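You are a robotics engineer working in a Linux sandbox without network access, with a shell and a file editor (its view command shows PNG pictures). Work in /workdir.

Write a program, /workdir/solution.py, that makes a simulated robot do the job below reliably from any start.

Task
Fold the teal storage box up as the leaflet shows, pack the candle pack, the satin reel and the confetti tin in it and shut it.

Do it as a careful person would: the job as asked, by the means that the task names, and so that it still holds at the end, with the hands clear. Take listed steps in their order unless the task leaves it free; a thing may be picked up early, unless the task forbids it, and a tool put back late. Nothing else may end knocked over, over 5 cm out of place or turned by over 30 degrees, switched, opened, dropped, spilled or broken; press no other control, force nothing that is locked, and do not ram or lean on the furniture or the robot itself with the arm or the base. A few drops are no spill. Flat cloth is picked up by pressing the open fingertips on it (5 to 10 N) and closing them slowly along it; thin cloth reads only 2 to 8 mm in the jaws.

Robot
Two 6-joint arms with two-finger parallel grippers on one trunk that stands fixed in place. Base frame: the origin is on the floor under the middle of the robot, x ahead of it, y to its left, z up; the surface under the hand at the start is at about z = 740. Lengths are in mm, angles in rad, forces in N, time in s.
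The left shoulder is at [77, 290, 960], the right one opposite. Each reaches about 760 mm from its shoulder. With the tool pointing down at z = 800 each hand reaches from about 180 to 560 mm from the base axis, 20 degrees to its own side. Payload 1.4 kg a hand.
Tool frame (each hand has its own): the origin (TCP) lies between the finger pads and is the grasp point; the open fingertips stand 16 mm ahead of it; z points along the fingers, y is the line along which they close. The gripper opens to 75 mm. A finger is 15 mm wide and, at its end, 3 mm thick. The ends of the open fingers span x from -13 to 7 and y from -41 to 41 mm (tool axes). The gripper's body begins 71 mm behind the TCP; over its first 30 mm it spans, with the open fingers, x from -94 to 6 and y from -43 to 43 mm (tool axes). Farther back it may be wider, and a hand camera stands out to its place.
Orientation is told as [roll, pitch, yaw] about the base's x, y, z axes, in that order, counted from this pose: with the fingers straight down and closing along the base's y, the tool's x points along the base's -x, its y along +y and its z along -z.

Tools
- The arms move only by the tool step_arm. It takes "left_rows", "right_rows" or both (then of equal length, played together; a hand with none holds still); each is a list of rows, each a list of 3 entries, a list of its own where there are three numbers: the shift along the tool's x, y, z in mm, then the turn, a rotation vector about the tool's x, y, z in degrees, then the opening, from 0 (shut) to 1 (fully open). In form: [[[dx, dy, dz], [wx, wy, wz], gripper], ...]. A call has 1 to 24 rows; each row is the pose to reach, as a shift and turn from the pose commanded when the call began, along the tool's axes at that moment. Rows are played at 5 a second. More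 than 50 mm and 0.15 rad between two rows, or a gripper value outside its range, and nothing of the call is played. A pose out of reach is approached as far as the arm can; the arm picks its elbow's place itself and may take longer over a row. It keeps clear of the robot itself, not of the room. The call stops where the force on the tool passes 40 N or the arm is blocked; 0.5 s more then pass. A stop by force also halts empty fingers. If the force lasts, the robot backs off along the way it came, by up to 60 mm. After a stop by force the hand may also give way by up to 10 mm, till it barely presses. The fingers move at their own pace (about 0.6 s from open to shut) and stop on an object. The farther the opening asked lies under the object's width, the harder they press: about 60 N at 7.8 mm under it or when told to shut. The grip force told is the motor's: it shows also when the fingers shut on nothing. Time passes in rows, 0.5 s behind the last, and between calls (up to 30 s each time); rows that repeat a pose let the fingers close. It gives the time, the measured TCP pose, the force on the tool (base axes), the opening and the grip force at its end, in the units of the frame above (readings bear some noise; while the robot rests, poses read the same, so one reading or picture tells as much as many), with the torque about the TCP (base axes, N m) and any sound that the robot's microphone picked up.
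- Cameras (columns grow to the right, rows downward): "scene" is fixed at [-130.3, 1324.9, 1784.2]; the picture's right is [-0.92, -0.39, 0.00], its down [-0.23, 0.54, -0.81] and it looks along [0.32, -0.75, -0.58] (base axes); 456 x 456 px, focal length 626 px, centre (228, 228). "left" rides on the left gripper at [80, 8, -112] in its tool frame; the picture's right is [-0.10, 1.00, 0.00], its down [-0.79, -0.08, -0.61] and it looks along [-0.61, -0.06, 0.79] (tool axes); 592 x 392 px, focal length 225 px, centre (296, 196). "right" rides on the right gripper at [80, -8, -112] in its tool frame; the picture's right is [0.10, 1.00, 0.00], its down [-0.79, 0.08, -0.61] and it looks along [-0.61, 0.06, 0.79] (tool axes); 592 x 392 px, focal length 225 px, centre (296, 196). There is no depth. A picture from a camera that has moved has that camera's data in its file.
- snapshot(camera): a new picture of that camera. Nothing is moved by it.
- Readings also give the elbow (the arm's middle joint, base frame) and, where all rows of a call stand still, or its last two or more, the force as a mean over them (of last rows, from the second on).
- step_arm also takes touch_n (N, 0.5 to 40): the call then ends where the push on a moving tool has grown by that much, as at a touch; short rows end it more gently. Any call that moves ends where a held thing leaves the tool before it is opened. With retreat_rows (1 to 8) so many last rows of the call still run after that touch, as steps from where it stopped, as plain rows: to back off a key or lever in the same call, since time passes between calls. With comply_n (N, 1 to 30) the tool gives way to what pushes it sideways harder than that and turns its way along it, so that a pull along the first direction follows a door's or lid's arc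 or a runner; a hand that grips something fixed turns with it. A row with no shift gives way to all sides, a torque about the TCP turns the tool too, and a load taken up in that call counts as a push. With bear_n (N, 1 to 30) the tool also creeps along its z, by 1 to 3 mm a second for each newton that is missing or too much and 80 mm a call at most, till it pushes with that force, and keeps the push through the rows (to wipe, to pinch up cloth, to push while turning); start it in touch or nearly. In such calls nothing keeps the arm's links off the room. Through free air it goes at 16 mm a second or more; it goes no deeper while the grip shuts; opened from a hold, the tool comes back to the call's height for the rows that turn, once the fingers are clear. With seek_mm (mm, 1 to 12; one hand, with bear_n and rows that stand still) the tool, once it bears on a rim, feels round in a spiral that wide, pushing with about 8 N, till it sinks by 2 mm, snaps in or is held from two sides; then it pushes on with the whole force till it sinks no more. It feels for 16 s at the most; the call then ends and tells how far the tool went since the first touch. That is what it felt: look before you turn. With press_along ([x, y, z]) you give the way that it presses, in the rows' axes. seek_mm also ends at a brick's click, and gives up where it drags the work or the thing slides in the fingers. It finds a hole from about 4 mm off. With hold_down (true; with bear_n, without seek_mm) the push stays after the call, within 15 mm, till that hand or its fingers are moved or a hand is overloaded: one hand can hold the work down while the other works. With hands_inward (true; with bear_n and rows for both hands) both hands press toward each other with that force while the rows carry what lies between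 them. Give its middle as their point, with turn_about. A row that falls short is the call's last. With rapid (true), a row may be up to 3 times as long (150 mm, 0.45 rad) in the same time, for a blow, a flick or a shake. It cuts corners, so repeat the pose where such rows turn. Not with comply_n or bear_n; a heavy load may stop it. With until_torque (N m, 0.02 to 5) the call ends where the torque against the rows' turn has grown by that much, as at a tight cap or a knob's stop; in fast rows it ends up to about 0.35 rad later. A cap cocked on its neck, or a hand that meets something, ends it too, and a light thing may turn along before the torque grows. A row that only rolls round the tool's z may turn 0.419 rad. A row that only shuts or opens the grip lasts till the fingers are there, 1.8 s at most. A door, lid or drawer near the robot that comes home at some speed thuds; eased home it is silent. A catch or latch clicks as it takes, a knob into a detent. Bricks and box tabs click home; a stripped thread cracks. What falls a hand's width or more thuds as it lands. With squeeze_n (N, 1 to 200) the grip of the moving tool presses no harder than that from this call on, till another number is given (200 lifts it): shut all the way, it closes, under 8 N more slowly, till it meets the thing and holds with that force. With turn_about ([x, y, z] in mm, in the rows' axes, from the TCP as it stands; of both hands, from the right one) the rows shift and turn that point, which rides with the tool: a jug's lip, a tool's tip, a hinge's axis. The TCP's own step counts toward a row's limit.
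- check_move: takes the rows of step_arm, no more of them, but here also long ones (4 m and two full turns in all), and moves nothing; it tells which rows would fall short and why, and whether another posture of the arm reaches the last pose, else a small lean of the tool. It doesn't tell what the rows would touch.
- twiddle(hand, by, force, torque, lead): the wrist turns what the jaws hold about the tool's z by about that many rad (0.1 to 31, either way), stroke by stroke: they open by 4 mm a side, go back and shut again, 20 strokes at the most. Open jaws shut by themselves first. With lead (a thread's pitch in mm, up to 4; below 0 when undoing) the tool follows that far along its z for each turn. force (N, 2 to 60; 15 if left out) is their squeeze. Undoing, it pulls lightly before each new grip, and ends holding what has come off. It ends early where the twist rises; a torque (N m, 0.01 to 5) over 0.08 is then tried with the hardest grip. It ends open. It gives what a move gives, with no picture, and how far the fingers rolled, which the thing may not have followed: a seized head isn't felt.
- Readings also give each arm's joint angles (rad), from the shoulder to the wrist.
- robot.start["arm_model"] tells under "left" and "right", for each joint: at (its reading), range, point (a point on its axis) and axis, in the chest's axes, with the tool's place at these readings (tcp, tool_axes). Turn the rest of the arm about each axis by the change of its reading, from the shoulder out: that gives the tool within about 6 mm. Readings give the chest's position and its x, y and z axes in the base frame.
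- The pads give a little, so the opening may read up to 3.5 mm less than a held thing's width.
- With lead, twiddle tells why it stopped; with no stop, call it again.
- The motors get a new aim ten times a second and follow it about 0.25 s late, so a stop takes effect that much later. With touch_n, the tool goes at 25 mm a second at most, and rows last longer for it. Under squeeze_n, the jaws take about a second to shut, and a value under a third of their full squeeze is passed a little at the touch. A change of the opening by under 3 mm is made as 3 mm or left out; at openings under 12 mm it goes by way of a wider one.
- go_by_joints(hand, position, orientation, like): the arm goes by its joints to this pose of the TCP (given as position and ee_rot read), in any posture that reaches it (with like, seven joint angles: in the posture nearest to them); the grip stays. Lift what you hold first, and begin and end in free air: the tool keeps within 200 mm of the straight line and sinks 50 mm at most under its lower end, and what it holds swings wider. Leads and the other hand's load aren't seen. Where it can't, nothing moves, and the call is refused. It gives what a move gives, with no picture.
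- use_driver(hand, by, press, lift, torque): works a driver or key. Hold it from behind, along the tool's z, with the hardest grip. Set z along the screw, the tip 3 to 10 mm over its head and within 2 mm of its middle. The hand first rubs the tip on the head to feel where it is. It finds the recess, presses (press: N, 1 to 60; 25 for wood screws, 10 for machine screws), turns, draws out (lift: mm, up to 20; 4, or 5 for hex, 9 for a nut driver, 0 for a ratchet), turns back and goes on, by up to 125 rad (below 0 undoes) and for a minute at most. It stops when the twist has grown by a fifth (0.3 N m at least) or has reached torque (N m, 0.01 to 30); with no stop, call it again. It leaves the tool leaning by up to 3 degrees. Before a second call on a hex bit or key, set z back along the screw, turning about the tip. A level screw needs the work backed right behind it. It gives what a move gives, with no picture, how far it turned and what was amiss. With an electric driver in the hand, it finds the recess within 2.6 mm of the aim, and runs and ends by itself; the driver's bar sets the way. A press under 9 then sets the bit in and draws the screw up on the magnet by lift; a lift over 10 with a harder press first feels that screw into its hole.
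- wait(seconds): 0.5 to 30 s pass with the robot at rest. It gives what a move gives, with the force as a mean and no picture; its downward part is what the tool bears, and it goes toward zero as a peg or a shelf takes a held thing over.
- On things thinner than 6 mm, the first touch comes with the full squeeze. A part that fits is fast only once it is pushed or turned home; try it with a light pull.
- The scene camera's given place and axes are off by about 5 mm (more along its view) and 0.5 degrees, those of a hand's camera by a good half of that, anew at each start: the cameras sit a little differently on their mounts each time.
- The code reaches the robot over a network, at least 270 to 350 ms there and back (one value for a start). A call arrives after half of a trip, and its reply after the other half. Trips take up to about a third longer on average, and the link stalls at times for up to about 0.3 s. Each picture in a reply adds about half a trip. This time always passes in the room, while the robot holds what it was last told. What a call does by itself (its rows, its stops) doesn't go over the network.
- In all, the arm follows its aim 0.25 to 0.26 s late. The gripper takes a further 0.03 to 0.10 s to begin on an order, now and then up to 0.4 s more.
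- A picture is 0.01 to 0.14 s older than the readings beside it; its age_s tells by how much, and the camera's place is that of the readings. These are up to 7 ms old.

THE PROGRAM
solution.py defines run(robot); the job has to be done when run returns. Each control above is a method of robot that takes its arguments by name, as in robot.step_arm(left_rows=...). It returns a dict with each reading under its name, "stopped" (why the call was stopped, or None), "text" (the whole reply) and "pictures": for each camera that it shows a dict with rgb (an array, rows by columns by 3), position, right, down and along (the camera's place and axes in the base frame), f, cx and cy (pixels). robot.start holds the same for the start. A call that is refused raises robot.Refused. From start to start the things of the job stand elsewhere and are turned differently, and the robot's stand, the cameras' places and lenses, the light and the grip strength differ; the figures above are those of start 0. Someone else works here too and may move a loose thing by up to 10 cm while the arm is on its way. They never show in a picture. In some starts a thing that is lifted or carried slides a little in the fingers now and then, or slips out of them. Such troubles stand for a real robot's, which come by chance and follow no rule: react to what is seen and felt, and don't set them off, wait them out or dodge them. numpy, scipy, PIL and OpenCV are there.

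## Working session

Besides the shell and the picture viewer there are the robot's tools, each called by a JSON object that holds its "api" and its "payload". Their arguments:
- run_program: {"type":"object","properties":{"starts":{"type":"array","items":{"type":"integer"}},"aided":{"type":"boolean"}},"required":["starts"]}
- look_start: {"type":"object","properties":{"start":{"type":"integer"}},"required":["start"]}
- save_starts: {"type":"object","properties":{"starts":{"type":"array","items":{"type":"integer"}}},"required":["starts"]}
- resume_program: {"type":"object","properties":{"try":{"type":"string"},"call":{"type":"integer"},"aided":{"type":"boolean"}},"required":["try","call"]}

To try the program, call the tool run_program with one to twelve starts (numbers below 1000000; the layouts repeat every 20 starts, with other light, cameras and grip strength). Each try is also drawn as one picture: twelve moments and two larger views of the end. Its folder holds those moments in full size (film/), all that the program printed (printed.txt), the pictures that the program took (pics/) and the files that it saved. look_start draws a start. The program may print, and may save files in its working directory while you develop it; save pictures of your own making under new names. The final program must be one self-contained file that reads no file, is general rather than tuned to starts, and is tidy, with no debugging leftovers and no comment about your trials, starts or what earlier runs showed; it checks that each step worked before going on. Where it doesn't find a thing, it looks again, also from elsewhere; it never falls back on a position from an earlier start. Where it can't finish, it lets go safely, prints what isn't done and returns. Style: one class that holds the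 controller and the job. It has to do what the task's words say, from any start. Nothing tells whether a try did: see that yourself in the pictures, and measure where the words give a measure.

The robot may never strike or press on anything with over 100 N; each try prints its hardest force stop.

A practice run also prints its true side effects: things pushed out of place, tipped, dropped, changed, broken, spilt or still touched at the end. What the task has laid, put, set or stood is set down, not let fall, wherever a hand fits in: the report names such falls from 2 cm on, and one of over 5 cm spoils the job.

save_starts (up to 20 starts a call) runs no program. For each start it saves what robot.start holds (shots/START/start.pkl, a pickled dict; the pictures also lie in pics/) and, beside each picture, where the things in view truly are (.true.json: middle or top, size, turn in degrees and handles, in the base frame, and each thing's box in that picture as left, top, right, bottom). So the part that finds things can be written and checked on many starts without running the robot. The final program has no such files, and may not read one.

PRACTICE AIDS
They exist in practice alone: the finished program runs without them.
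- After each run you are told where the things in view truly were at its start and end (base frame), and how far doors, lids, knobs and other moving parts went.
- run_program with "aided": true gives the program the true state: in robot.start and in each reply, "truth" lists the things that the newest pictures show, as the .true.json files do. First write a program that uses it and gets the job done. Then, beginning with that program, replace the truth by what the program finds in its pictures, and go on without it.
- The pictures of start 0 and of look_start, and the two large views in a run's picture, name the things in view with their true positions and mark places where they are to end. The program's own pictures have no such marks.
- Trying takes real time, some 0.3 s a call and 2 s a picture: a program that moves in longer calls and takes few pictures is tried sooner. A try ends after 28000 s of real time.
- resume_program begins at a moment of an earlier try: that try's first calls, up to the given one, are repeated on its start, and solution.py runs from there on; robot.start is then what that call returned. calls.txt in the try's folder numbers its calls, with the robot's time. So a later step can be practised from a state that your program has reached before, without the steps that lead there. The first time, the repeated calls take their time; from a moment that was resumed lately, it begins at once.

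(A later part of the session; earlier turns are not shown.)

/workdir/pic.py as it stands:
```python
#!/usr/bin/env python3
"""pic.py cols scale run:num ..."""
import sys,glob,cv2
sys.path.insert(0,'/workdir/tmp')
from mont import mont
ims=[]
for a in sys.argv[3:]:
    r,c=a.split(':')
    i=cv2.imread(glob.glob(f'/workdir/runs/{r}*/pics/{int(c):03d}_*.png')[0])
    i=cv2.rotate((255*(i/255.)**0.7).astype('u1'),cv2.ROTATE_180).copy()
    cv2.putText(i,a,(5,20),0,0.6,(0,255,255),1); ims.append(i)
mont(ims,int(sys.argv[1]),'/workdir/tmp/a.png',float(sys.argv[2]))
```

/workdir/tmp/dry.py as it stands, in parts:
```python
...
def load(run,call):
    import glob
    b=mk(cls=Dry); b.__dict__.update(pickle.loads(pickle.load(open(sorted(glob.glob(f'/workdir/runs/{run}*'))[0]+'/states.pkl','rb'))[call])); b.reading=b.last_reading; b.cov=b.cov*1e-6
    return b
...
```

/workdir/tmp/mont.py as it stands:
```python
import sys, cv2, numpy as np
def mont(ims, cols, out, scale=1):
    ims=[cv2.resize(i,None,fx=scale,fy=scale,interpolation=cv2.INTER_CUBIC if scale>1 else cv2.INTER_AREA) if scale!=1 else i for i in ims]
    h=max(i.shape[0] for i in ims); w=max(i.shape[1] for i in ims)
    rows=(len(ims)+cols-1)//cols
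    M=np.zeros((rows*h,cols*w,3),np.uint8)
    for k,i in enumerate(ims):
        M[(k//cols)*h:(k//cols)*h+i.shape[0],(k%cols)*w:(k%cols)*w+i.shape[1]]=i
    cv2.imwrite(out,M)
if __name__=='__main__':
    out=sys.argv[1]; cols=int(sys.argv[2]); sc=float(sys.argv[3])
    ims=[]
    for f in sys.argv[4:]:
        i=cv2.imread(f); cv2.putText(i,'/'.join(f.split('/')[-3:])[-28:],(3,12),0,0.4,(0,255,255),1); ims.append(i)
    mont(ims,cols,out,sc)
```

{"api": "run_program", "payload": {"starts": [21,22,25], "aided": true}}

```text
start 21: the program ran to its end; ended at 578 s after 333 calls; force stops 0; side effects: none; picture: runs/097_start21/film.png
truly, at the start (base frame, mm): teal storage box middle [397.0, 155.0, 741.0], turned -90.0 degrees; candle pack middle [538.0, -166.0, 753.0], turned -87.0 degrees; teal storage box inside top [401.0, 155.0, 743.0], turned -90.0 degrees; satin reel middle [443.0, -166.0, 754.0], turned -100.0 degrees; confetti tin middle [363.0, -166.0, 754.0], turned -80.0 degrees; teal storage box front wall middle [311.0, 156.0, 741.0], turned to 0.0 degrees (shut 90.0, open 0.0); teal storage box left front ear middle [312.0, 271.0, 741.0], turned to -0.0 degrees (shut 90.0, open 0.0); teal storage box left outer wall middle [398.0, 279.0, 741.0], turned to -0.0 degrees (shut 90.0, open 0.0); parts tray middle [458.0, -166.0, 745.0], turned -90.0 degrees; teal storage box back wall middle [485.0, 155.0, 741.0], turned to -0.0 degrees (shut 90.0, open 0.0); teal storage box left wall top middle [398.0, 313.0, 741.0], turned to 0.0 degrees (shut 90.0, open 0.0); teal storage box right front ear middle [311.0, 41.0, 741.0], turned to -0.0 degrees (shut 90.0, open 0.0); teal storage box left back ear middle [484.0, 270.0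, 741.0], turned to 0.0 degrees (shut 90.0, open 0.0); teal storage box right outer wall middle [397.0, 31.0, 741.0], turned to -0.0 degrees (shut 90.0, open 0.0); teal storage box right inner wall middle [396.0, -36.0, 741.0], turned to 0.0 degrees (shut 90.0, open 0.0); teal storage box left inner wall middle [398.0, 346.0, 741.0], turned to 0.0 degrees (shut 90.0, open 0.0)
truly, at the end (base frame, mm): teal storage box middle [397.0, 48.0, 741.0], turned -90.0 degrees; parts tray middle [458.0, -166.0, 745.0], turned -90.0 degrees; teal storage box left wall top middle [397.0, 138.0, 803.0], turned to 80.7 degrees (shut 90.0, open 0.0); teal storage box left outer wall middle [397.0, 142.0, 772.0], turned to 89.6 degrees (shut 90.0, open 0.0); teal storage box left inner wall middle [397.0, 135.0, 774.0], turned to 98.6 degrees (shut 90.0, open 0.0); teal storage box right wall top middle [397.0, -42.0, 803.0], turned to 79.8 degrees (shut 90.0, open 0.0); teal storage box right outer wall middle [397.0, -45.0, 772.0], turned to 89.6 degrees (shut 90.0, open 0.0); teal storage box right inner wall middle [397.0, -38.0, 774.0], turned to 99.4 degrees (shut 90.0, open 0.0); teal storage box right lid wing middle [398.0, -34.0, 778.0], turned to 89.0 degrees (shut 90.0, open 0.0); teal storage box lid middle [398.0, 48.0, 800.0], turned to 91.2 degrees (shut 90.0, open 0.0); teal storage box front wall middle [340.0, 48.0, 772.0], turned to 89.2 degrees (shut 90.0, open 0.0); teal storage box back wall middle [453.0, 48.0, 772.0], turned to 91.2 degrees (shut 90.0, open 0.0); dusting rag middle [779.0, -235.0, 752.0], its own corners [[701.0, -207.0, 745.0], [701.0, -272.0, 741.0], [839.0, -344.0, 741.0], [894.0, -219.0, 742.0]], 32% lying open; window rag middle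 [747.0, 475.0, 755.0], its own corners [[767.0, 506.0, 742.0], [808.0, 405.0, 775.0], [713.0, 375.0, 774.0], [669.0, 549.0, 744.0]], 37% lying open
truly, parts that move: teal storage box front wall turns from 90 (shut) to 0 (open) degrees: 0 at the start, 0 to 123.9 on the way, 89.2 at the end; teal storage box left front ear turns from 90 (shut) to 0 (open) degrees: -0 at the start, -0.2 to 162.3 on the way, 89.5 at the end; teal storage box left outer wall turns from 90 (shut) to 0 (open) degrees: -0 at the start, -0 to 90.5 on the way, 89.6 at the end; teal storage box back wall turns from 90 (shut) to 0 (open) degrees: -0 at the start, -0.1 to 91.3 on the way, 91.2 at the end; teal storage box left wall top turns from 90 (shut) to 0 (open) degrees: 0 at the start, 0 to 98.5 on the way, 80.7 at the end; teal storage box right front ear turns from 90 (shut) to 0 (open) degrees: -0 at the start, -0 to 157.5 on the way, 89.5 at the end; teal storage box left back ear turns from 90 (shut) to 0 (open) degrees: 0 at the start, -0.7 to 159.2 on the way, 89.5 at the end; teal storage box right outer wall turns from 90 (shut) to 0 (open) degrees: -0 at the start, -0.4 to 90.5 on the way, 89.6 at the end
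The box is folded, packed and shut.

start 22: the program ran to its end; ended at 628 s after 337 calls; force stops 0; side effects: none; picture: runs/097_start22/film.png
truly, at the start (base frame, mm): teal storage box middle [401.0, 170.0, 741.0], turned -90.0 degrees; candle pack middle [532.0, -176.0, 753.0], turned -81.0 degrees; teal storage box inside top [405.0, 170.0, 743.0], turned -90.0 degrees; satin reel middle [438.0, -186.0, 754.0], turned -94.0 degrees; confetti tin middle [358.0, -194.0, 754.0], turned -74.0 degrees; teal storage box right front ear middle [316.0, 55.0, 741.0], turned to -0.0 degrees (shut 90.0, open 0.0); teal storage box front wall middle [314.0, 170.0, 741.0], turned to 0.0 degrees (shut 90.0, open 0.0); parts tray middle [453.0, -185.0, 745.0], turned -84.0 degrees; teal storage box right outer wall middle [402.0, 46.0, 741.0], turned to -0.0 degrees (shut 90.0, open 0.0); teal storage box right wall top middle [402.0, 13.0, 741.0], turned to 0.0 degrees (shut 90.0, open 0.0); teal storage box right inner wall middle [402.0, -21.0, 741.0], turned to 0.0 degrees (shut 90.0, open 0.0); teal storage box left front ear middle [315.0, 285.0, 741.0], turned to -0.0 degrees (shut 90.0, open 0.0); teal storage box right back ear middle [487.0, 56.0, 741.0], turned to 0.0 degrees (shut 90.0, open 0.0); teal storage box back wall middle [488.0, 171.0, 741.0], turned to -0.0 degrees (shut 90.0, open 0.0); teal storage box left outer wall middle [400.0, 294.0, 741.0], turned to -0.0 degrees (shut 90.0, open 0.0); teal storage box left wall top middle [400.0, 328.0, 741.0], turned to 0.0 degrees (shut 90.0, open 0.0)
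truly, at the end (base frame, mm): teal storage box middle [406.0, 54.0, 741.0], turned -89.0 degrees; parts tray middle [453.0, -185.0, 745.0], turned -84.0 degrees; teal storage box left wall top middle [404.0, 145.0, 803.0], turned to 80.3 degrees (shut 90.0, open 0.0); teal storage box left lid wing middle [401.0, 137.0, 788.0], turned to 88.8 degrees (shut 90.0, open 0.0); teal storage box left outer wall middle [404.0, 148.0, 772.0], turned to 89.6 degrees (shut 90.0, open 0.0); teal storage box right wall top middle [408.0, -36.0, 803.0], turned to 79.7 degrees (shut 90.0, open 0.0); teal storage box right outer wall middle [408.0, -39.0, 772.0], turned to 89.6 degrees (shut 90.0, open 0.0); teal storage box right lid wing middle [405.0, -28.0, 788.0], turned to 88.8 degrees (shut 90.0, open 0.0); teal storage box lid middle [407.0, 55.0, 810.0], turned to 81.3 degrees (shut 90.0, open 0.0); teal storage box tuck flap middle [352.0, 53.0, 791.0], turned to 97.0 degrees (shut 90.0, open 0.0); teal storage box front wall middle [349.0, 53.0, 772.0], turned to 89.5 degrees (shut 90.0, open 0.0); dusting rag middle [779.0, -235.0, 752.0], its own corners [[701.0, -207.0, 745.0], [701.0, -272.0, 741.0], [839.0, -344.0, 741.0], [894.0, -219.0, 742.0]], 32% lying open; window rag middle [747.0, 475.0, 755.0], its own corners [[767.0, 506.0, 742.0], [808.0, 405.0, 775.0], [713.0, 375.0, 774.0], [669.0, 549.0, 744.0]], 37% lying open
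truly, parts that move: teal storage box right front ear turns from 90 (shut) to 0 (open) degrees: -0 at the start, -0 to 158.3 on the way, 89.5 at the end; teal storage box front wall turns from 90 (shut) to 0 (open) degrees: 0 at the start, 0 to 120.1 on the way, 89.5 at the end; teal storage box right outer wall turns from 90 (shut) to 0 (open) degrees: -0 at the start, -0.6 to 90.5 on the way, 89.6 at the end; teal storage box right wall top turns from 90 (shut) to 0 (open) degrees: 0 at the start, -0.1 to 98.6 on the way, 79.7 at the end; teal storage box right inner wall turns from 90 (shut) to 0 (open) degrees: 0 at the start, -0.1 to 110.9 on the way, 99.6 at the end; teal storage box left front ear turns from 90 (shut) to 0 (open) degrees: -0 at the start, -0.4 to 160.4 on the way, 89.5 at the end; teal storage box right back ear turns from 90 (shut) to 0 (open) degrees: 0 at the start, -5.2 to 156.1 on the way, 89.5 at the end; teal storage box back wall turns from 90 (shut) to 0 (open) degrees: -0 at the start, -0.1 to 91.3 on the way, 90.7 at the end

start 25: the program ran to its end; ended at 50 s after 27 calls; force stops 1, the hardest at 40 N; side effects: none; picture: runs/097_start25/film.png
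truly, at the start (base frame, mm): teal storage box middle [395.0, 164.0, 741.0], turned -108.0 degrees; candle pack middle [535.0, -164.0, 753.0], turned -86.0 degrees; teal storage box inside top [399.0, 162.0, 743.0], turned -108.0 degrees; satin reel middle [440.0, -166.0, 754.0], turned -99.0 degrees; confetti tin middle [360.0, -169.0, 754.0], turned -79.0 degrees; teal storage box right front ear middle [278.0, 82.0, 741.0], turned to -0.0 degrees (shut 90.0, open 0.0); teal storage box front wall middle [313.0, 191.0, 741.0], turned to 0.0 degrees (shut 90.0, open 0.0); teal storage box right outer wall middle [356.0, 46.0, 741.0], turned to -0.0 degrees (shut 90.0, open 0.0); teal storage box right wall top middle [346.0, 14.0, 741.0], turned to 0.0 degrees (shut 90.0, open 0.0); teal storage box right inner wall middle [335.0, -18.0, 741.0], turned to 0.0 degrees (shut 90.0, open 0.0); teal storage box right back ear middle [440.0, 28.0, 741.0], turned to 0.0 degrees (shut 90.0, open 0.0); teal storage box back wall middle [478.0, 136.0, 741.0], turned to -0.0 degrees (shut 90.0, open 0.0); teal storage box left front ear middle [350.0, 300.0, 741.0], turned to -0.0 degrees (shut 90.0, open 0.0); teal storage box left outer wall middle [434.0, 281.0, 741.0], turned to -0.0 degrees (shut 90.0, open 0.0); teal storage box left wall top middle [445.0, 314.0, 741.0], turned to 0.0 degrees (shut 90.0, open 0.0); teal storage box left back ear middle [513.0, 246.0, 741.0], turned to 0.0 degrees (shut 90.0, open 0.0)
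truly, at the end (base frame, mm): teal storage box middle [401.0, 161.0, 742.0], turned -109.0 degrees; candle pack middle [535.0, -164.0, 753.0], turned -86.0 degrees; teal storage box inside top [404.0, 160.0, 743.0], turned -109.0 degrees; satin reel middle [440.0, -166.0, 754.0], turned -99.0 degrees; confetti tin middle [360.0, -169.0, 754.0], turned -79.0 degrees; teal storage box front wall middle [320.0, 188.0, 750.0], turned to 15.8 degrees (shut 90.0, open 0.0); teal storage box left front ear middle [357.0, 297.0, 749.0], turned to 0.0 degrees (shut 90.0, open 0.0); teal storage box left outer wall middle [440.0, 278.0, 742.0], turned to 0.3 degrees (shut 90.0, open 0.0); teal storage box left wall top middle [451.0, 310.0, 742.0], turned to -0.1 degrees (shut 90.0, open 0.0); teal storage box left inner wall middle [462.0, 342.0, 742.0], turned to -0.0 degrees (shut 90.0, open 0.0); teal storage box right front ear middle [284.0, 79.0, 749.0], turned to 0.0 degrees (shut 90.0, open 0.0); teal storage box right inner wall middle [339.0, -20.0, 743.0], turned to -0.0 degrees (shut 90.0, open 0.0); parts tray middle [455.0, -166.0, 745.0], turned -89.0 degrees; teal storage box left back ear middle [519.0, 242.0, 742.0], turned to 0.1 degrees (shut 90.0, open 0.0); teal storage box back wall middle [483.0, 133.0, 742.0], turned to 0.0 degrees (shut 90.0, open 0.0); teal storage box right wall top middle [350.0, 11.0, 742.0], turned to -0.0 degrees (shut 90.0, open 0.0)
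truly, parts that move: teal storage box right front ear turns from 90 (shut) to 0 (open) degrees: -0 at the start, -0 to -0 on the way, 0 at the end; teal storage box front wall turns from 90 (shut) to 0 (open) degrees: 0 at the start, 0 to 15.8 on the way, 15.8 at the end; teal storage box right outer wall turns from 90 (shut) to 0 (open) degrees: -0 at the start, -0 to -0 on the way, -0 at the end; teal storage box right wall top turns from 90 (shut) to 0 (open) degrees: 0 at the start, 0 to 0 on the way, -0 at the end; teal storage box right inner wall turns from 90 (shut) to 0 (open) degrees: 0 at the start, 0 to 0 on the way, -0 at the end; teal storage box right back ear turns from 90 (shut) to 0 (open) degrees: 0 at the start, 0 to 0 on the way, 0 at the end; teal storage box back wall turns from 90 (shut) to 0 (open) degrees: -0 at the start, -0.3 to -0 on the way, 0 at the end; teal storage box left front ear turns from 90 (shut) to 0 (open) degrees: -0 at the start, -0 to -0 on the way, 0 at the end
```

```bash
cd /workdir; grep -A200 "STEP pack the satin" runs/097_start22/log.txt | sed -E 's/ [LR](be|fe|i|o|t)=[0-9]+//g' | grep -v "pick_good\|find_good\|jaws" | cut -c1-210; cd tmp; cat goods.py; python3 goods.py 097
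```

```text
[228] STEP pack the satin reel
[230] SPOT satin reel [283.7  47.8 196.9] |T candle [272.4 134.3  13.4] y-81 t0 satin  [280.7  40.1  14.4] y-94 t0 confet [25.5 27.6 13.4] y-73 t0
[232] SPOT satin reel [282.5  48.8  91.1] |T candle [272.4 134.3  13.4] y-81 t0 satin  [280.7  40.1  14.4] y-94 t0 confet [25.5 27.6 13.4] y-73 t0
[237] SPOT satin reel [280.2  50.8  49.8] |T candle [272.4 134.3  13.4] y-81 t0 satin  [280.7  40.1  14.4] y-94 t0 confet [25.5 27.6 13.4] y-73 t0
[242] stow_good LOOK l79/141 m2  box 391,89 y-90 (+2+5-0 y+1)
[243]   stow_good r 142,-22,90 off 2,-2,-1 g46.5
[244]   stow_good r 35,-21,89 off 1,-1,-0 g46.5
[246] stow_good LOOK l89/142 r220/322 m8  box 391,90 y-90 (+2+4-0 y+1) B=88(T89)
[247]   stow_good r 34,-22,18 off 0,0,1 g46.5
[248]   set_down r 37,-18,9 off 3,-5,-1 g46.5
[249]   set_down r 35,-16,8 off 1,-3,-2 g55.4
[250]   set_down r 35,-16,32 off 1,-3,-4 g55.4
[251]   stow_good r 215,-30,101 off -0,0,0 g55.4
[251] STEP pack the candle pack
[253] SPOT candle pack None |T candle [270.  139.   13.4] y-81 t0 satin  [ 34.  -29.   13.4] y-93 t0 confet [25.  27.  13.4] y-73 t0
[255] SPOT candle pack [274.3 139.3   7.9] |T candle [270.  139.   13.4] y-81 t0 satin  [ 34.  -29.   13.4] y-93 t0 confet [25.  27.  13.4] y-73 t0
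[257] SPOT candle pack [272.6 139.6   8.7] |T candle [270.  139.   13.4] y-81 t0 satin  [ 34.  -29.   13.4] y-93 t0 confet [25.  27.  13.4] y-73 t0
[262] SPOT candle pack [265.3  87.    8.6] |T candle [264.   86.   13.4] y-80 t0 satin  [ 34.  -29.   13.4] y-93 t0 confet [25.  27.  13.4] y-73 t0
[264] SPOT candle pack [263.3 101.3  14.7] |T candle [264.   86.   13.4] y-80 t0 satin  [ 34.  -29.   13.4] y-93 t0 confet [25.  27.  13.4] y-73 t0
[267] SPOT candle pack [263.5 103.9  14.5] |T candle [264.   86.   13.4] y-80 t0 satin  [ 34.  -29.   13.4] y-93 t0 confet [25.  27.  13.4] y-73 t0
[272] stow_good LOOK l79/140 m2  box 390,90 y-90 (+3+4-0 y+0)
[273]   stow_good r 143,-23,88 off 3,-3,-3 g48.6
[274]   stow_good r -29,-22,87 off 2,-2,-2 g48.6
[276] stow_good LOOK l73/138 r228/297 m4  box 390,90 y-90 (+3+4-0 y-0) B=88(T89)
[277]   stow_good r -31,-2,19 off -0,-1,2 g48.6
[278]   set_down r -29,4,9 off 2,-4,-1 g48.6
[279]   set_down r -31,7,10 off -0,-1,-0 g57.7
[280]   set_down r -27,4,28 off 4,-4,-8 g57.7
[281]   stow_good r 214,-29,103 off -1,1,2 g57.7
[281] STEP crease the flaps of the lid
[282]   take_flaps l -167,63,166 off -3,-0,1 g42.9 | r 164,61,165 off 0,-2,-1 g45.8
[284] take_flaps LOOK l159/227 r157/226 m21  box 389,91 y-90 (+3+4-0 y-0) B=88?
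[285]   take_flaps l -116,60,121 off -1,-1,-2 g2.1 | r 115,61,121 off 0,-0,-2 g2.1
[288]   reshape l -119,71,120 off -3,-1,-0 g2.1 | r 70,39,122 off 2,-3,-0 g2.1
[290] crease_lid LOOK l133/209 r50/84 m8  box 398,92 y-90 (+5+4+1 y+0) Rw=112
[291]   reshape l -70,28,121 off -4,-2,-0 g2.1 | r 101,36,123 off -0,1,1 g2.1
[293] crease_lid LOOK l67/106 r148/220 m14  box 400,91 y-89 (+1+3+1 y-0) Rw=57 Lw=113
[294]   reshape l -170,48,120 off 1,-0,-1 g2.1 | r 33,41,123 off -0,-1,0 g2.1
[295]   let_go r 126,-3,163 off -1,1,-0 g29.9
[296]   take_flaps r 123,63,200 off 1,-2,-1 g42.9
[298] take_flaps LOOK l141/233 r10/10 m18  box 411,162 y-90 (+2+0+1 y+0) B=88(T90) Lw=56
[299]   take_flaps r 57,63,202 off -0,-1,1 g2.1
[301]   reshape l -104,34,121 off -2,1,0 g2.1 | r 56,34,171 off -1,-1,1 g2.1
[303] crease_lid LOOK l112/214 r120/184 m15  box 413,163 y-90 (+2+2+1 y+0) B=88? tuck=95(T93)
[304]   reshape l 11,27,121 off -0,-2,-0 g2.1 | r 168,36,194 off -1,-1,-3 g2.1
[305]   let_go r 125,40,195 off -0,0,0 g30.2
[306]   let_go l -131,-3,162 off -1,1,2 g29.9
[308] crease_lid LOOK l232/318 r100/128 m14  box 408,51 y-90 (+3+4-0 y-0) tuck=48
[308] STEP put the wings in
[309]   enter_wings l -126,60,144 off -2,1,2 g51.0 | r 124,56,142 off 1,-2,0 g51.2
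[311] enter_wings LOOK l143/194 r142/190 m6  box 407,52 y-90 (+4+3-0 y-0)
[312]   enter_wings l -79,45,140 off -6,1,-2 g37.2 | r 79,46,139 off 6,3,-4 g37.2
[313]   enter_wings l -78,-18,79 off -3,-4,-7 g30.7 | r 77,-16,80 off 2,-2,-5 g29.4
[314]   enter_wings l -95,-18,83 off -2,-4,-4 g30.4 | r 95,-19,79 off 2,-6,-8 g32.0
[315]   enter_wings l -125,-9,92 off -1,1,1 g50.4 | r 124,-11,90 off 0,-1,-1 g49.9
[317] enter_wings LOOK l97/113 r94/137 m2  box 405,53 y-90 (+1+3-0 y-0) lid=39? Rw=88 Lw=88
[317] STEP put the tuck in
[318]   tuck_in l 1,78,46 off 1,1,4 g0.0 | r 14,-18,183 off 2,-2,-2 g68.9
[320] tuck_in LOOK l75/80 r112/129 m9  box 403,52 y-90 (+3+4-0 y-0) B=91
[323]   tuck_in l -0,63,44 off 0,3,2 g0.0 | r 15,-51,80 off 3,2,-3 g37.7
[324]   tuck_in l -0,78,46 off -0,1,4 g0.0 | r 14,-55,134 off 2,-1,-4 g37.7
[325]   tuck_in l -122,76,80 off -2,-1,-2 g0.0
[326]   home l -242,-36,135 off -2,2,-0 g74.9 | r 276,-34,128 off 1,-1,-2 g74.9
[328] tuck_in LOOK l106/124 r117/173 m12  box 403,53 y-89 (+3+2-0 y+0) lid=79? tuck=101?
[328] STEP shut the lid
[329]   press_lid r 2,-31,112 off 2,-1,-1 g0.0
[331] press_lid LOOK l108/123 r129/162 m7  box 403,52 y-89 (+3+3-0 y+0)
[333]   press_lid r -0,-37,78 off -0,1,15 g0.0
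[334]   press_lid r 2,-39,100 off 2,-1,-5 g0.0
[335]   home r 275,-38,128 off 1,-1,-2 g74.9
[337] press_lid LOOK l102/119 r117/179 m11  box 403,52 y-89 (+3+2-0 y-0) lid=82? tuck=89?
[337] FAIL the lid is not down ['press_lid']
[337] end 626.8 cpu 37
import pickle,glob,sys,numpy as np
from scipy.spatial.transform import Rotation as R
for d in sorted(sum([glob.glob(f'/workdir/runs/{a}_*') for a in sys.argv[1:]],[])):
    V=pickle.load(open(d+'/views.pkl','rb')); S=pickle.load(open(d+'/states.pkl','rb')); out={}; end={}; box=None
    for v in V:
        for t in v['truth']:
            if t['name']=='teal storage box': box=t
        for t in v['truth']:
            if t['name'] in('confetti tin','satin reel','candle pack'):
                c=np.array(t['centre']); n=t['name'][:3]
                if c[2]>815 and v['call'] in S:
                    r=pickle.loads(S[v['call']])['last_reading']; A=R.from_euler('xyz',r['right_ee_rot']).as_matrix()@np.diag([-1,1,-1.])
                    out[n]='%d,%d,%d t%d'%(*(c-r['right_position']-A[:,2]*16),t['tilt'])
                if box: end[n]='%d,%d,%d t%d'%(*R.from_euler('z',-box['yaw'],degrees=True).apply(c-box['centre']),t['tilt'])
    print(d[14:],'held',*out.values(),'| end',*end.values(),sep='  ')
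097_start21  held  -7,-1,-1 t1  -11,-1,2 t0  -4,-1,0 t0  | end  -31,2,11 t0  34,-27,12 t0  27,28,12 t0
097_start22  held  -2,-11,-8 t1  -7,-11,-2 t0  1,-12,-8 t0  | end  -29,0,11 t0  35,-28,12 t0  25,27,12 t0
097_start25  held  | end  263,234,11 t0  296,145,12 t0  325,70,12 t0
```

```bash
cd /workdir; tail -12 runs/097_start25/log.txt | cut -c1-200; cat tmp/rd.py; python3 tmp/rd.py 097_start25 left 13 27; ./pic.py 3 1 096_start21:170 096_start21:176 096_start21:177 096_start21:196 096_start21:197 096_start21:237
```

```text
[17]   pinch_front l -54,-86,-0 off 1,-6,1 g64.5
[18]   pinch_front l -54,-77,16 off 1,3,-5 g47.9
[19]   pinch_front l -55,-86,75 off 0,-2,0 g75.0
[21] pinch_front LOOK l188/242 r332/497 m1  box 407,164 y-109 (-8-2+1 y-0) F=12
[22]   pinch_front l -55,-86,29 off 0,-3,-2 g75.0
[23] pinch_front LOOK l144/166 m2  box 407,164 y-109 (-8-2+1 y-0)
[24]   pinch_front l -52,-86,-1 off 3,-3,1 g74.9
[25]   pinch_front l -53,-86,-1 off 2,-6,1 g65.7
[26]   pinch_front l -54,-86,-1 off 1,-7,1 g63.4
[27] !! ['stopped in row 9 (left hand): the force on the tool passed its limit at 40 N (the readings are from after the ']
[27] FAIL a move fell short: stopped in row 9 (left hand): the force on the tool passed its limit at 40 N (the readings are from after the stop); the commanded pose is now the measured one ['raise_fro
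[27] end 50.1 cpu 4
import pickle,sys,glob,numpy as np
d=sorted(glob.glob(f'/workdir/runs/{sys.argv[1]}'))[-1]; S=pickle.load(open(d+'/states.pkl','rb')); h=sys.argv[2]
o=[]
for c in range(int(sys.argv[3]),int(sys.argv[4])+1):
    if c in S:
        r=pickle.loads(S[c])['last_reading']; o.append('%d: t%.1f g%.1f N%.0f F%s'%(c,r['time_s'],r[h+'_finger_gap'],r[h+'_gripper_force'],np.round(r[h+'_contact_force']).astype(int).tolist()))
print(sys.argv[1],' | '.join(o))
097_start25 13: t22.1 g75.0 N0 F[0, 0, 2] | 14: t22.1 g75.0 N0 F[0, 0, 2] | 15: t25.1 g75.0 N0 F[0, 0, 10] | 16: t26.8 g65.7 N0 F[-5, 3, 16] | 17: t28.4 g64.5 N11 F[-4, 1, 22] | 18: t34.1 g47.9 N0 F[-2, 1, 15] | 19: t37.3 g75.0 N0 F[6, -1, -2] | 20: t37.3 g75.0 N0 F[6, -1, -2] | 21: t37.3 g75.0 N0 F[6, -1, -2] | 22: t41.0 g75.0 N0 F[0, 0, 4] | 23: t41.0 g75.0 N0 F[0, 0, 4] | 24: t44.2 g74.9 N0 F[3, -2, 10] | 25: t45.9 g65.7 N0 F[-5, 1, 15] | 26: t47.5 g63.4 N15 F[-7, 2, 23] | 27: t50.1 g57.5 N0 F[1, 0, 0]
```

View /workdir/tmp/a.png

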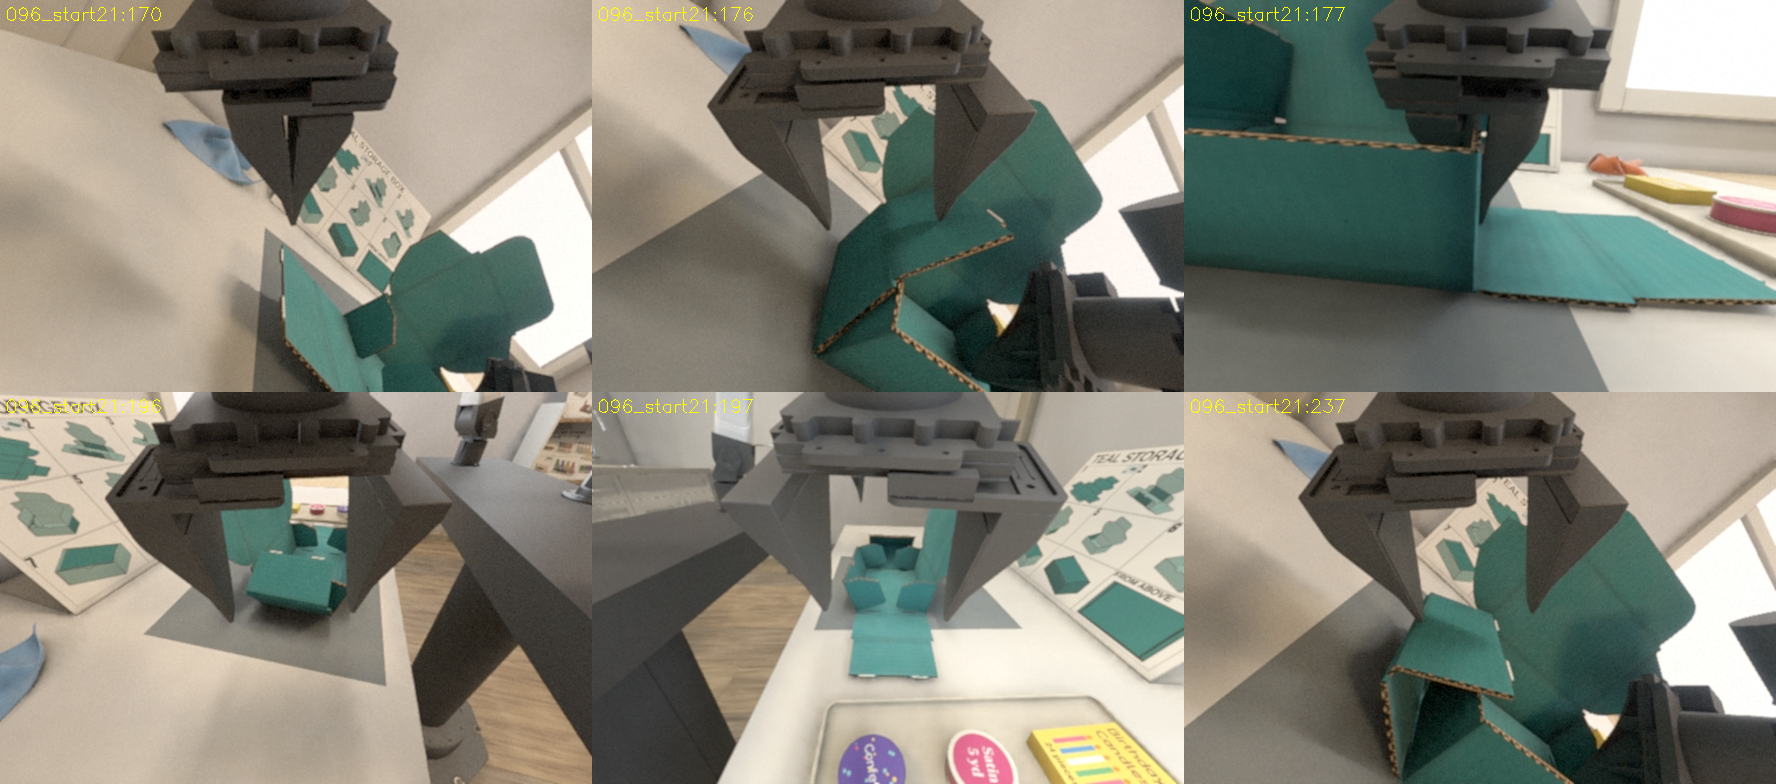

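```bash
cd /workdir; sed -n '140,175p' runs/096_start21/calls.txt | tr '\n' ';'; cat > /tmp/peek.py <<'EOF'
import cv2, numpy as np
def run(robot):
    T={}
    for h in ('left','right'):
        r=robot.snapshot(camera=h)
        T.update({t['name'][17:]:t.get('now',t.get('centre')) for t in r['truth'] if 'teal' in t['name']})
    print(T)
    print({k:v for k,v in robot.start.items() if k.endswith(('position','gap','force','rot'))})
EOF
cp /tmp/peek.py solution.py; grep -n -A22 "STEP roll and lock the left" runs/097_start21/log.txt | cut -c1-200; python3 - <<'EOF'
import json
for n in (170,176,196): print(json.load(open(f'/workdir/runs/096_start21/pics/{n}_left.json')))
EOF
```

```text
140 248.8 s snapshot;141 249.2 s snapshot;142 252.1 s step_arm;143 253.7 s step_arm;144 257.8 s step_arm;145 258.1 s snapshot;146 258.6 s snapshot;147 262.9 s step_arm;148 265.1 s step_arm;149 266.3 s step_arm;150 268.6 s step_arm;151 270.8 s step_arm;152 272.0 s step_arm;153 273.8 s step_arm;154 276.0 s step_arm;155 277.4 s step_arm;156 279.1 s step_arm;157 280.9 s step_arm;158 283.4 s step_arm;159 286.9 s step_arm;160 288.5 s step_arm;161 291.3 s step_arm;162 295.1 s step_arm;163 295.4 s snapshot;164 295.8 s snapshot;165 303.4 s step_arm;166 303.7 s snapshot;167 308.0 s step_arm;168 309.2 s step_arm;169 311.0 s step_arm;170 311.3 s snapshot;171 311.8 s snapshot;172 316.6 s step_arm;173 316.9 s snapshot;174 317.3 s snapshot;175 320.6 s step_arm;124:[145] STEP roll and lock the left wall
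125-[146]   reshape r 92,9,12 off 2,5,2 g2.2
126-[147]   roll_side l -269,-9,38 off 1,-1,-0 g0.0
127-[149] roll_side LOOK l125/296 r55/158 m16  box 391,157 y-89 (+2-1-1 y-1) Rfe=89(T92) Rbe=92 Ro=0(T11) Lfe=90?
128-[150]   roll_side l -202,-8,-28 off -1,1,-1 g0.0
129-[151]   reshape r 88,0,8 off 2,-0,-1 g2.2
130-[152]   roll_side l -103,-3,75 off -5,1,-1 g69.0
131-[154] roll_side LOOK l119/251 r118/165 m6  box 390,158 y-92 (+3-2+1 y-0) Rfe=89(T92) Ro=0 Lfe=90(T96) Lbe=88(T94) Lo=91 Lt=18 Li=12
132-[155]   roll_side l -80,-5,14 off 2,-1,-2 g29.0
133-[156]   roll_side l -91,-5,18 off -1,-1,-3 g8.5
134-[157] jaws l -91,-5,18 off -1,-1,-3 g8.5
135-[159] ROLLED o90.0 t71.1 i109.0 edge x87.2 z2.7 F87.6 Lfe89.6 Lbe89.6 l -91,-5,18 off -1,-1,-3 g8.5 tilt 0.0 yaw -1.1 N51
136-[160]   lock_side l -91,-6,17 off 0,-1,-1 g9.0
137-[161]   lock_side l -91,-7,15 off 1,-2,-3 g10.5
138-[162] !! ['heard: click, click']
139-[162]   lock_side l -94,-7,15 off 1,-2,-3 g15.2
140-[163]   let_go l -95,-8,13 off -1,-1,-2 g28.2
141-[164]   lock_side l -90,-4,23 off -0,-0,-1 g28.2
142-[165]   let_go l -90,-34,74 off -0,2,-0 g28.2
143-[167] lock_side LOOK l97/182 r125/157 m6  box 389,158 y-92 (+3-2-0 y+1) Rfe=89(T93) Lfe=90 Lbe=90 Lt=81 Li=99
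144-[167] STEP roll and lock the right wall
145-[168]   hold_side l -91,-36,74 off -1,-1,-1 g36.2
146-[169]   hold_side l -91,-4,22 off -1,0,-2 g8.8
{'position': [245.8, 470.3, 885.2], 'right': [0.1344, 0.7322, -0.6677], 'down': [0.3378, 0.5996, 0.7255], 'along': [0.9316, -0.323, -0.1667], 'f': 224.7, 'cx': 296.0, 'cy': 196.0, 'age_s': 0.024}
{'position': [248.5, 314.6, 850.2], 'right': [0.1459, 0.7078, -0.6912], 'down': [0.3294, 0.6241, 0.7085], 'along': [0.9329, -0.331, -0.1421], 'f': 224.7, 'cx': 296.0, 'cy': 196.0, 'age_s': 0.025}
{'position': [340.7, 492.0, 981.8], 'right': [0.9736, 0.2178, 0.069], 'down': [0.0824, -0.6163, 0.7832], 'along': [0.2131, -0.7567, -0.618], 'f': 224.7, 'cx': 296.0, 'cy': 196.0, 'age_s': 0.042}
```

{"api": "resume_program", "payload": {"try": "096_start21", "call": 147, "aided": true}}

```text
start 21: the program ran to its end; ended at 264 s after 2 calls; force stops 0; side effects: box right front ear is still touched; box right back ear is still touched; box left side is still touched; box left inner is still touched; picture: runs/098_start21/film.png
truly, at the start (base frame, mm): teal storage box middle [397.0, 155.0, 741.0], turned -90.0 degrees; candle pack middle [538.0, -166.0, 753.0], turned -87.0 degrees; teal storage box inside top [401.0, 155.0, 743.0], turned -90.0 degrees; satin reel middle [443.0, -166.0, 754.0], turned -100.0 degrees; confetti tin middle [363.0, -166.0, 754.0], turned -80.0 degrees; teal storage box front wall middle [311.0, 156.0, 741.0], turned to 0.0 degrees (shut 90.0, open 0.0); teal storage box left front ear middle [312.0, 271.0, 741.0], turned to -0.0 degrees (shut 90.0, open 0.0); teal storage box left outer wall middle [398.0, 279.0, 741.0], turned to -0.0 degrees (shut 90.0, open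 0.0); parts tray middle [458.0, -166.0, 745.0], turned -90.0 degrees; teal storage box back wall middle [485.0, 155.0, 741.0], turned to -0.0 degrees (shut 90.0, open 0.0); teal storage box left wall top middle [398.0, 313.0, 741.0], turned to 0.0 degrees (shut 90.0, open 0.0); teal storage box right front ear middle [311.0, 41.0, 741.0], turned to -0.0 degrees (shut 90.0, open 0.0); teal storage box left back ear middle [484.0, 270.0, 741.0], turned to 0.0 degrees (shut 90.0, open 0.0); teal storage box right outer wall middle [397.0, 31.0, 741.0], turned to -0.0 degrees (shut 90.0, open 0.0); teal storage box right inner wall middle [396.0, -36.0, 741.0], turned to 0.0 degrees (shut 90.0, open 0.0); teal storage box left inner wall middle [398.0, 346.0, 741.0], turned to 0.0 degrees (shut 90.0, open 0.0)
truly, at the end (base frame, mm): teal storage box middle [395.0, 146.0, 741.0], turned -91.0 degrees; candle pack middle [538.0, -166.0, 753.0], turned -87.0 degrees; teal storage box inside top [399.0, 146.0, 743.0], turned -91.0 degrees; satin reel middle [443.0, -166.0, 754.0], turned -100.0 degrees; confetti tin middle [363.0, -166.0, 754.0], turned -80.0 degrees; teal storage box left inner wall middle [397.0, 218.0, 784.0], turned to 111.4 degrees (shut 90.0, open 0.0); teal storage box left wall top middle [397.0, 238.0, 806.0], turned to 31.4 degrees (shut 90.0, open 0.0); teal storage box left outer wall middle [397.0, 239.0, 772.0], turned to 89.7 degrees (shut 90.0, open 0.0); teal storage box right back ear middle [425.0, 57.0, 770.0], turned to 93.3 degrees (shut 90.0, open 0.0); teal storage box left front ear middle [354.0, 237.0, 778.0], turned to 89.4 degrees (shut 90.0, open 0.0); teal storage box right front ear middle [350.0, 59.0, 778.0], turned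 to 94.0 degrees (shut 90.0, open 0.0); teal storage box right outer wall middle [393.0, 22.0, 742.0], turned to 0.8 degrees (shut 90.0, open 0.0); teal storage box left back ear middle [428.0, 234.0, 770.0], turned to 93.0 degrees (shut 90.0, open 0.0); teal storage box right wall top middle [392.0, -12.0, 742.0], turned to 1.1 degrees (shut 90.0, open 0.0); teal storage box left lid wing middle [453.0, 249.0, 858.0], turned to -1.5 degrees (shut 90.0, open 0.0); teal storage box front wall middle [328.0, 147.0, 770.0], turned to 69.0 degrees (shut 90.0, open 0.0)
truly, parts that move: teal storage box front wall turns from 90 (shut) to 0 (open) degrees: 0 at the start, 0 to 124 on the way, 69 at the end; teal storage box left front ear turns from 90 (shut) to 0 (open) degrees: -0 at the start, -0.2 to 160.6 on the way, 89.4 at the end; teal storage box left outer wall turns from 90 (shut) to 0 (open) degrees: -0 at the start, -0 to 90.5 on the way, 89.7 at the end; teal storage box back wall turns from 90 (shut) to 0 (open) degrees: -0 at the start, -0 to 92.4 on the way, 92.3 at the end; teal storage box left wall top turns from 90 (shut) to 0 (open) degrees: 0 at the start, 0 to 31.6 on the way, 31.4 at the end; teal storage box right front ear turns from 90 (shut) to 0 (open) degrees: -0 at the start, -0 to 156.9 on the way, 94 at the end; teal storage box left back ear turns from 90 (shut) to 0 (open) degrees: 0 at the start, -0.7 to 157.5 on the way, 93 at the end; teal storage box right outer wall turns from 90 (shut) to 0 (open) degrees: -0 at the start, -0 to 9.8 on the way, 0.8 at the end
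{'': [395.0, 146.0, 741.0], 'inside': None, 'left inner wall': 111.3, 'left wall top': 31.4, 'left outer wall': 89.7, 'right back ear': 93.3, 'left front ear': 89.4, 'right front ear': 94.0, 'right outer wall': 0.8, 'left back ear': 93.0, 'right wall top': 1.1, 'left lid wing': -1.5, 'front wall': 69.0}
{'left_position': [386.9, 220.8, 792.8], 'left_ee_rot': [-0.039, -0.6, -0.031], 'left_contact_force': [-10.7, 4.3, 24.4], 'left_finger_gap': 32.2, 'left_gripper_force': 33.0, 'right_position': [387.6, 62.6, 766.4], 'right_ee_rot': [-0.044, -0.663, -0.012], 'right_contact_force': [-1.9, -5.5, 2.9], 'right_finger_gap': 2.0, 'right_gripper_force': 50.9, 'chest position': [-0.5, -0.3, 960.1]}
```

```bash
cd /workdir; ./pic.py 3 0.8 096_start21:126 096_start21:135 096_start21:142 096_start21:154 096_start21:167 096_start21:171; grep -A34 "STEP fold the left ears" runs/097_start21/log.txt | cut -c1-150
```

```text
[94] STEP fold the left ears in
[95]   hold_ears r 91,-10,74 off 0,0,-1 g45.0
[97] hold_ears LOOK l114/192 r237/323 m3  box 389,161 y-89 (+4-2-0 y-1) Rbe=97(T92)
[98]   hold_ears r 93,41,36 off 2,-0,1 g2.0
[99]   hold_ears r 95,10,20 off 4,-2,-3 g36.0
[101] hold_ears LOOK l63/131 r206/260 m3  box 389,162 y-89 (+4-3-0 y+0) B=78 Rfe=86(T92) Rbe=97(T90)
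[102]   hold_ears r 93,11,20 off 2,-1,-3 g22.0
[103]   hold_ears r 92,10,20 off 1,-2,-3 g2.8
[104] jaws r 92,10,20 off 1,-2,-3 g2.8
[105]   creep r 91,10,18 off -0,0,3 g2.8
[106]   creep r 91,9,16 off -0,1,6 g3.0
[107]   creep r 91,8,13 off 0,1,7 g3.0
[108]   creep r 91,8,13 off 0,1,8 g3.0
[109]   creep r 91,8,13 off 0,1,9 g3.0
[110]   creep r 91,8,13 off -0,1,10 g3.0
[111]   creep r 91,9,13 off 0,2,10 g3.0
[112]   creep r 91,8,13 off -1,2,11 g3.0
[114] draw_ear_down LOOK l53/126 r164/182 m3  box 389,161 y-89 (+4-2-0 y-1) B=84 Rfe=86(T92) Rbe=97(T92)
[115]   creep r 90,7,9 off -1,1,9 g3.0
[117] draw_ear_down LOOK l49/120 r143/162 m2  box 389,161 y-89 (+4-2-0 y-1) B=89(T90) Rfe=86(T92) Rbe=97(T92)
[118]   hold_ears r 90,7,10 off -0,0,1 g2.2
[119]   hold_ears r 90,6,9 off 0,-1,-1 g2.2
[120]   let_go l -72,-61,71 off 1,-2,-0 g39.8
[121]   hold_ears l -190,-30,120 off 0,0,0 g39.8
[123] hold_ears LOOK l87/193 r143/160 m4  box 388,161 y-89 (+5-2-0 y-1) B=90 Rfe=89 Rbe=89
[124]   fold_left_ears l -211,50,89 off -1,-0,-1 g0.0
[125]   fold_ear l -134,89,24 off -2,-3,-5 g0.0
[126]   fold_ear l -57,35,33 off 0,5,4 g0.0
[127]   fold_ear l -56,35,33 off 0,5,4 g0.0
[128]   fold_ear l -56,35,33 off 0,5,4 g0.0
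[129]   fold_ear l -56,36,33 off 1,5,4 g0.0
[130]   fold_ear l -56,36,33 off 1,5,4 g0.0
[131]   fold_ear l -116,20,28 off 1,-1,-1 g0.0
[132]   fold_ear l -161,21,59 off 2,1,0 g0.0
[134] fold_ear LOOK l165/304 r132/156 m4  box 387,160 y-88 (+4-2-0 y-0) Rfe=89(T92) Rbe=89(T92) Lbe=88(T94)
```

View /workdir/tmp/a.png

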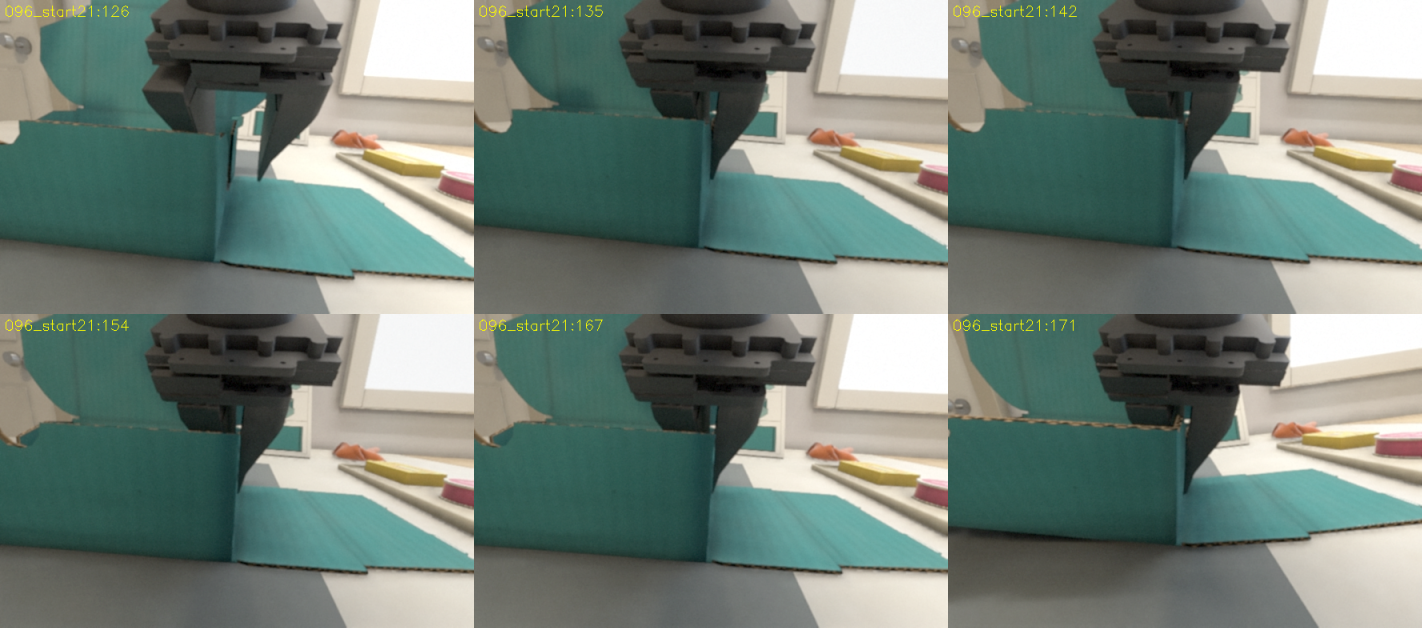

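```bash
cd /workdir; sed -n '133,141p' runs/096_start21/calls.txt | tr '\n' ';'
```

```text
133 238.6 s step_arm;134 240.4 s step_arm;135 241.6 s step_arm;136 241.9 s snapshot;137 242.3 s snapshot;138 244.7 s step_arm;139 248.5 s step_arm;140 248.8 s snapshot;141 249.2 s snapshot;
```

{"api": "resume_program", "payload": {"try": "096_start21", "call": 137, "aided": true}}

```text
start 21: the program ran to its end; ended at 244 s after 2 calls; force stops 0; side effects: box right front ear is still touched; box right back ear is still touched; picture: runs/099_start21/film.png
truly, at the start (base frame, mm): teal storage box middle [397.0, 155.0, 741.0], turned -90.0 degrees; candle pack middle [538.0, -166.0, 753.0], turned -87.0 degrees; teal storage box inside top [401.0, 155.0, 743.0], turned -90.0 degrees; satin reel middle [443.0, -166.0, 754.0], turned -100.0 degrees; confetti tin middle [363.0, -166.0, 754.0], turned -80.0 degrees; teal storage box front wall middle [311.0, 156.0, 741.0], turned to 0.0 degrees (shut 90.0, open 0.0); teal storage box left front ear middle [312.0, 271.0, 741.0], turned to -0.0 degrees (shut 90.0, open 0.0); teal storage box left outer wall middle [398.0, 279.0, 741.0], turned to -0.0 degrees (shut 90.0, open 0.0); parts tray middle [458.0, -166.0, 745.0], turned -90.0 degrees; teal storage box back wall middle [485.0, 155.0, 741.0], turned to -0.0 degrees (shut 90.0, open 0.0); teal storage box left wall top middle [398.0, 313.0, 741.0], turned to 0.0 degrees (shut 90.0, open 0.0); teal storage box right front ear middle [311.0, 41.0, 741.0], turned to -0.0 degrees (shut 90.0, open 0.0); teal storage box left back ear middle [484.0, 270.0, 741.0], turned to 0.0 degrees (shut 90.0, open 0.0); teal storage box right outer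 wall middle [397.0, 31.0, 741.0], turned to -0.0 degrees (shut 90.0, open 0.0); teal storage box right inner wall middle [396.0, -36.0, 741.0], turned to 0.0 degrees (shut 90.0, open 0.0); teal storage box left inner wall middle [398.0, 346.0, 741.0], turned to 0.0 degrees (shut 90.0, open 0.0)
truly, at the end (base frame, mm): teal storage box middle [388.0, 155.0, 741.0], turned -88.0 degrees; candle pack middle [538.0, -166.0, 753.0], turned -87.0 degrees; satin reel middle [443.0, -166.0, 754.0], turned -100.0 degrees; confetti tin middle [363.0, -166.0, 754.0], turned -80.0 degrees; teal storage box right front ear middle [358.0, 65.0, 772.0], turned to 92.9 degrees (shut 90.0, open 0.0); teal storage box right back ear middle [424.0, 67.0, 772.0], turned to 92.3 degrees (shut 90.0, open 0.0); teal storage box right outer wall middle [393.0, 31.0, 742.0], turned to 0.3 degrees (shut 90.0, open 0.0); teal storage box right wall top middle [394.0, -3.0, 742.0], turned to -0.1 degrees (shut 90.0, open 0.0); teal storage box left wall top middle [381.0, 312.0, 742.0], turned to 1.1 degrees (shut 90.0, open 0.0); teal storage box left inner wall middle [380.0, 346.0, 744.0], turned to 1.2 degrees (shut 90.0, open 0.0); teal storage box left outer wall middle [383.0, 279.0, 742.0], turned to 0.6 degrees (shut 90.0, open 0.0); teal storage box left front ear middle [351.0, 241.0, 772.0], turned to 94.9 degrees (shut 90.0, open 0.0); teal storage box front wall middle [330.0, 152.0, 772.0], turned to 87.4 degrees (shut 90.0, open 0.0); teal storage box back wall middle [446.0, 157.0, 772.0], turned to 86.8 degrees (shut 90.0, open 0.0); teal storage box right inner wall middle [395.0, -36.0, 742.0], turned to -0.0 degrees (shut 90.0, open 0.0); teal storage box left back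 ear middle [417.0, 245.0, 772.0], turned to 93.0 degrees (shut 90.0, open 0.0)
truly, parts that move: teal storage box front wall turns from 90 (shut) to 0 (open) degrees: 0 at the start, 0 to 124 on the way, 87.4 at the end; teal storage box left front ear turns from 90 (shut) to 0 (open) degrees: -0 at the start, -0.2 to 160.6 on the way, 94.9 at the end; teal storage box left outer wall turns from 90 (shut) to 0 (open) degrees: -0 at the start, -0 to 2.4 on the way, 0.6 at the end; teal storage box back wall turns from 90 (shut) to 0 (open) degrees: -0 at the start, -0 to 89.7 on the way, 86.8 at the end; teal storage box left wall top turns from 90 (shut) to 0 (open) degrees: 0 at the start, 0 to 3.9 on the way, 1.1 at the end; teal storage box right front ear turns from 90 (shut) to 0 (open) degrees: -0 at the start, -0 to 156.9 on the way, 92.9 at the end; teal storage box left back ear turns from 90 (shut) to 0 (open) degrees: 0 at the start, -0.7 to 157.5 on the way, 93 at the end; teal storage box right outer wall turns from 90 (shut) to 0 (open) degrees: -0 at the start, -0 to 0.5 on the way, 0.3 at the end
{'': [388.0, 155.0, 741.0], 'inside': None, 'right front ear': 92.9, 'right back ear': 92.3, 'right outer wall': 0.3, 'right wall top': -0.1, 'left wall top': 1.1, 'left inner wall': 1.2, 'left outer wall': 0.6, 'left front ear': 94.9, 'front wall': 87.4, 'back wall': 86.8, 'right inner wall': -0.0}
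{'left_position': [357.9, 327.9, 816.1], 'left_ee_rot': [0.112, -0.62, -1.457], 'left_contact_force': [-0.1, 0.0, -1.5], 'left_finger_gap': 0.0, 'left_gripper_force': 39.6, 'right_position': [390.1, 69.6, 770.6], 'right_ee_rot': [-0.029, -0.684, 0.028], 'right_contact_force': [0.6, 1.4, 4.1], 'right_finger_gap': 2.0, 'right_gripper_force': 51.0, 'chest position': [-0.1, -0.2, 960.1]}
```

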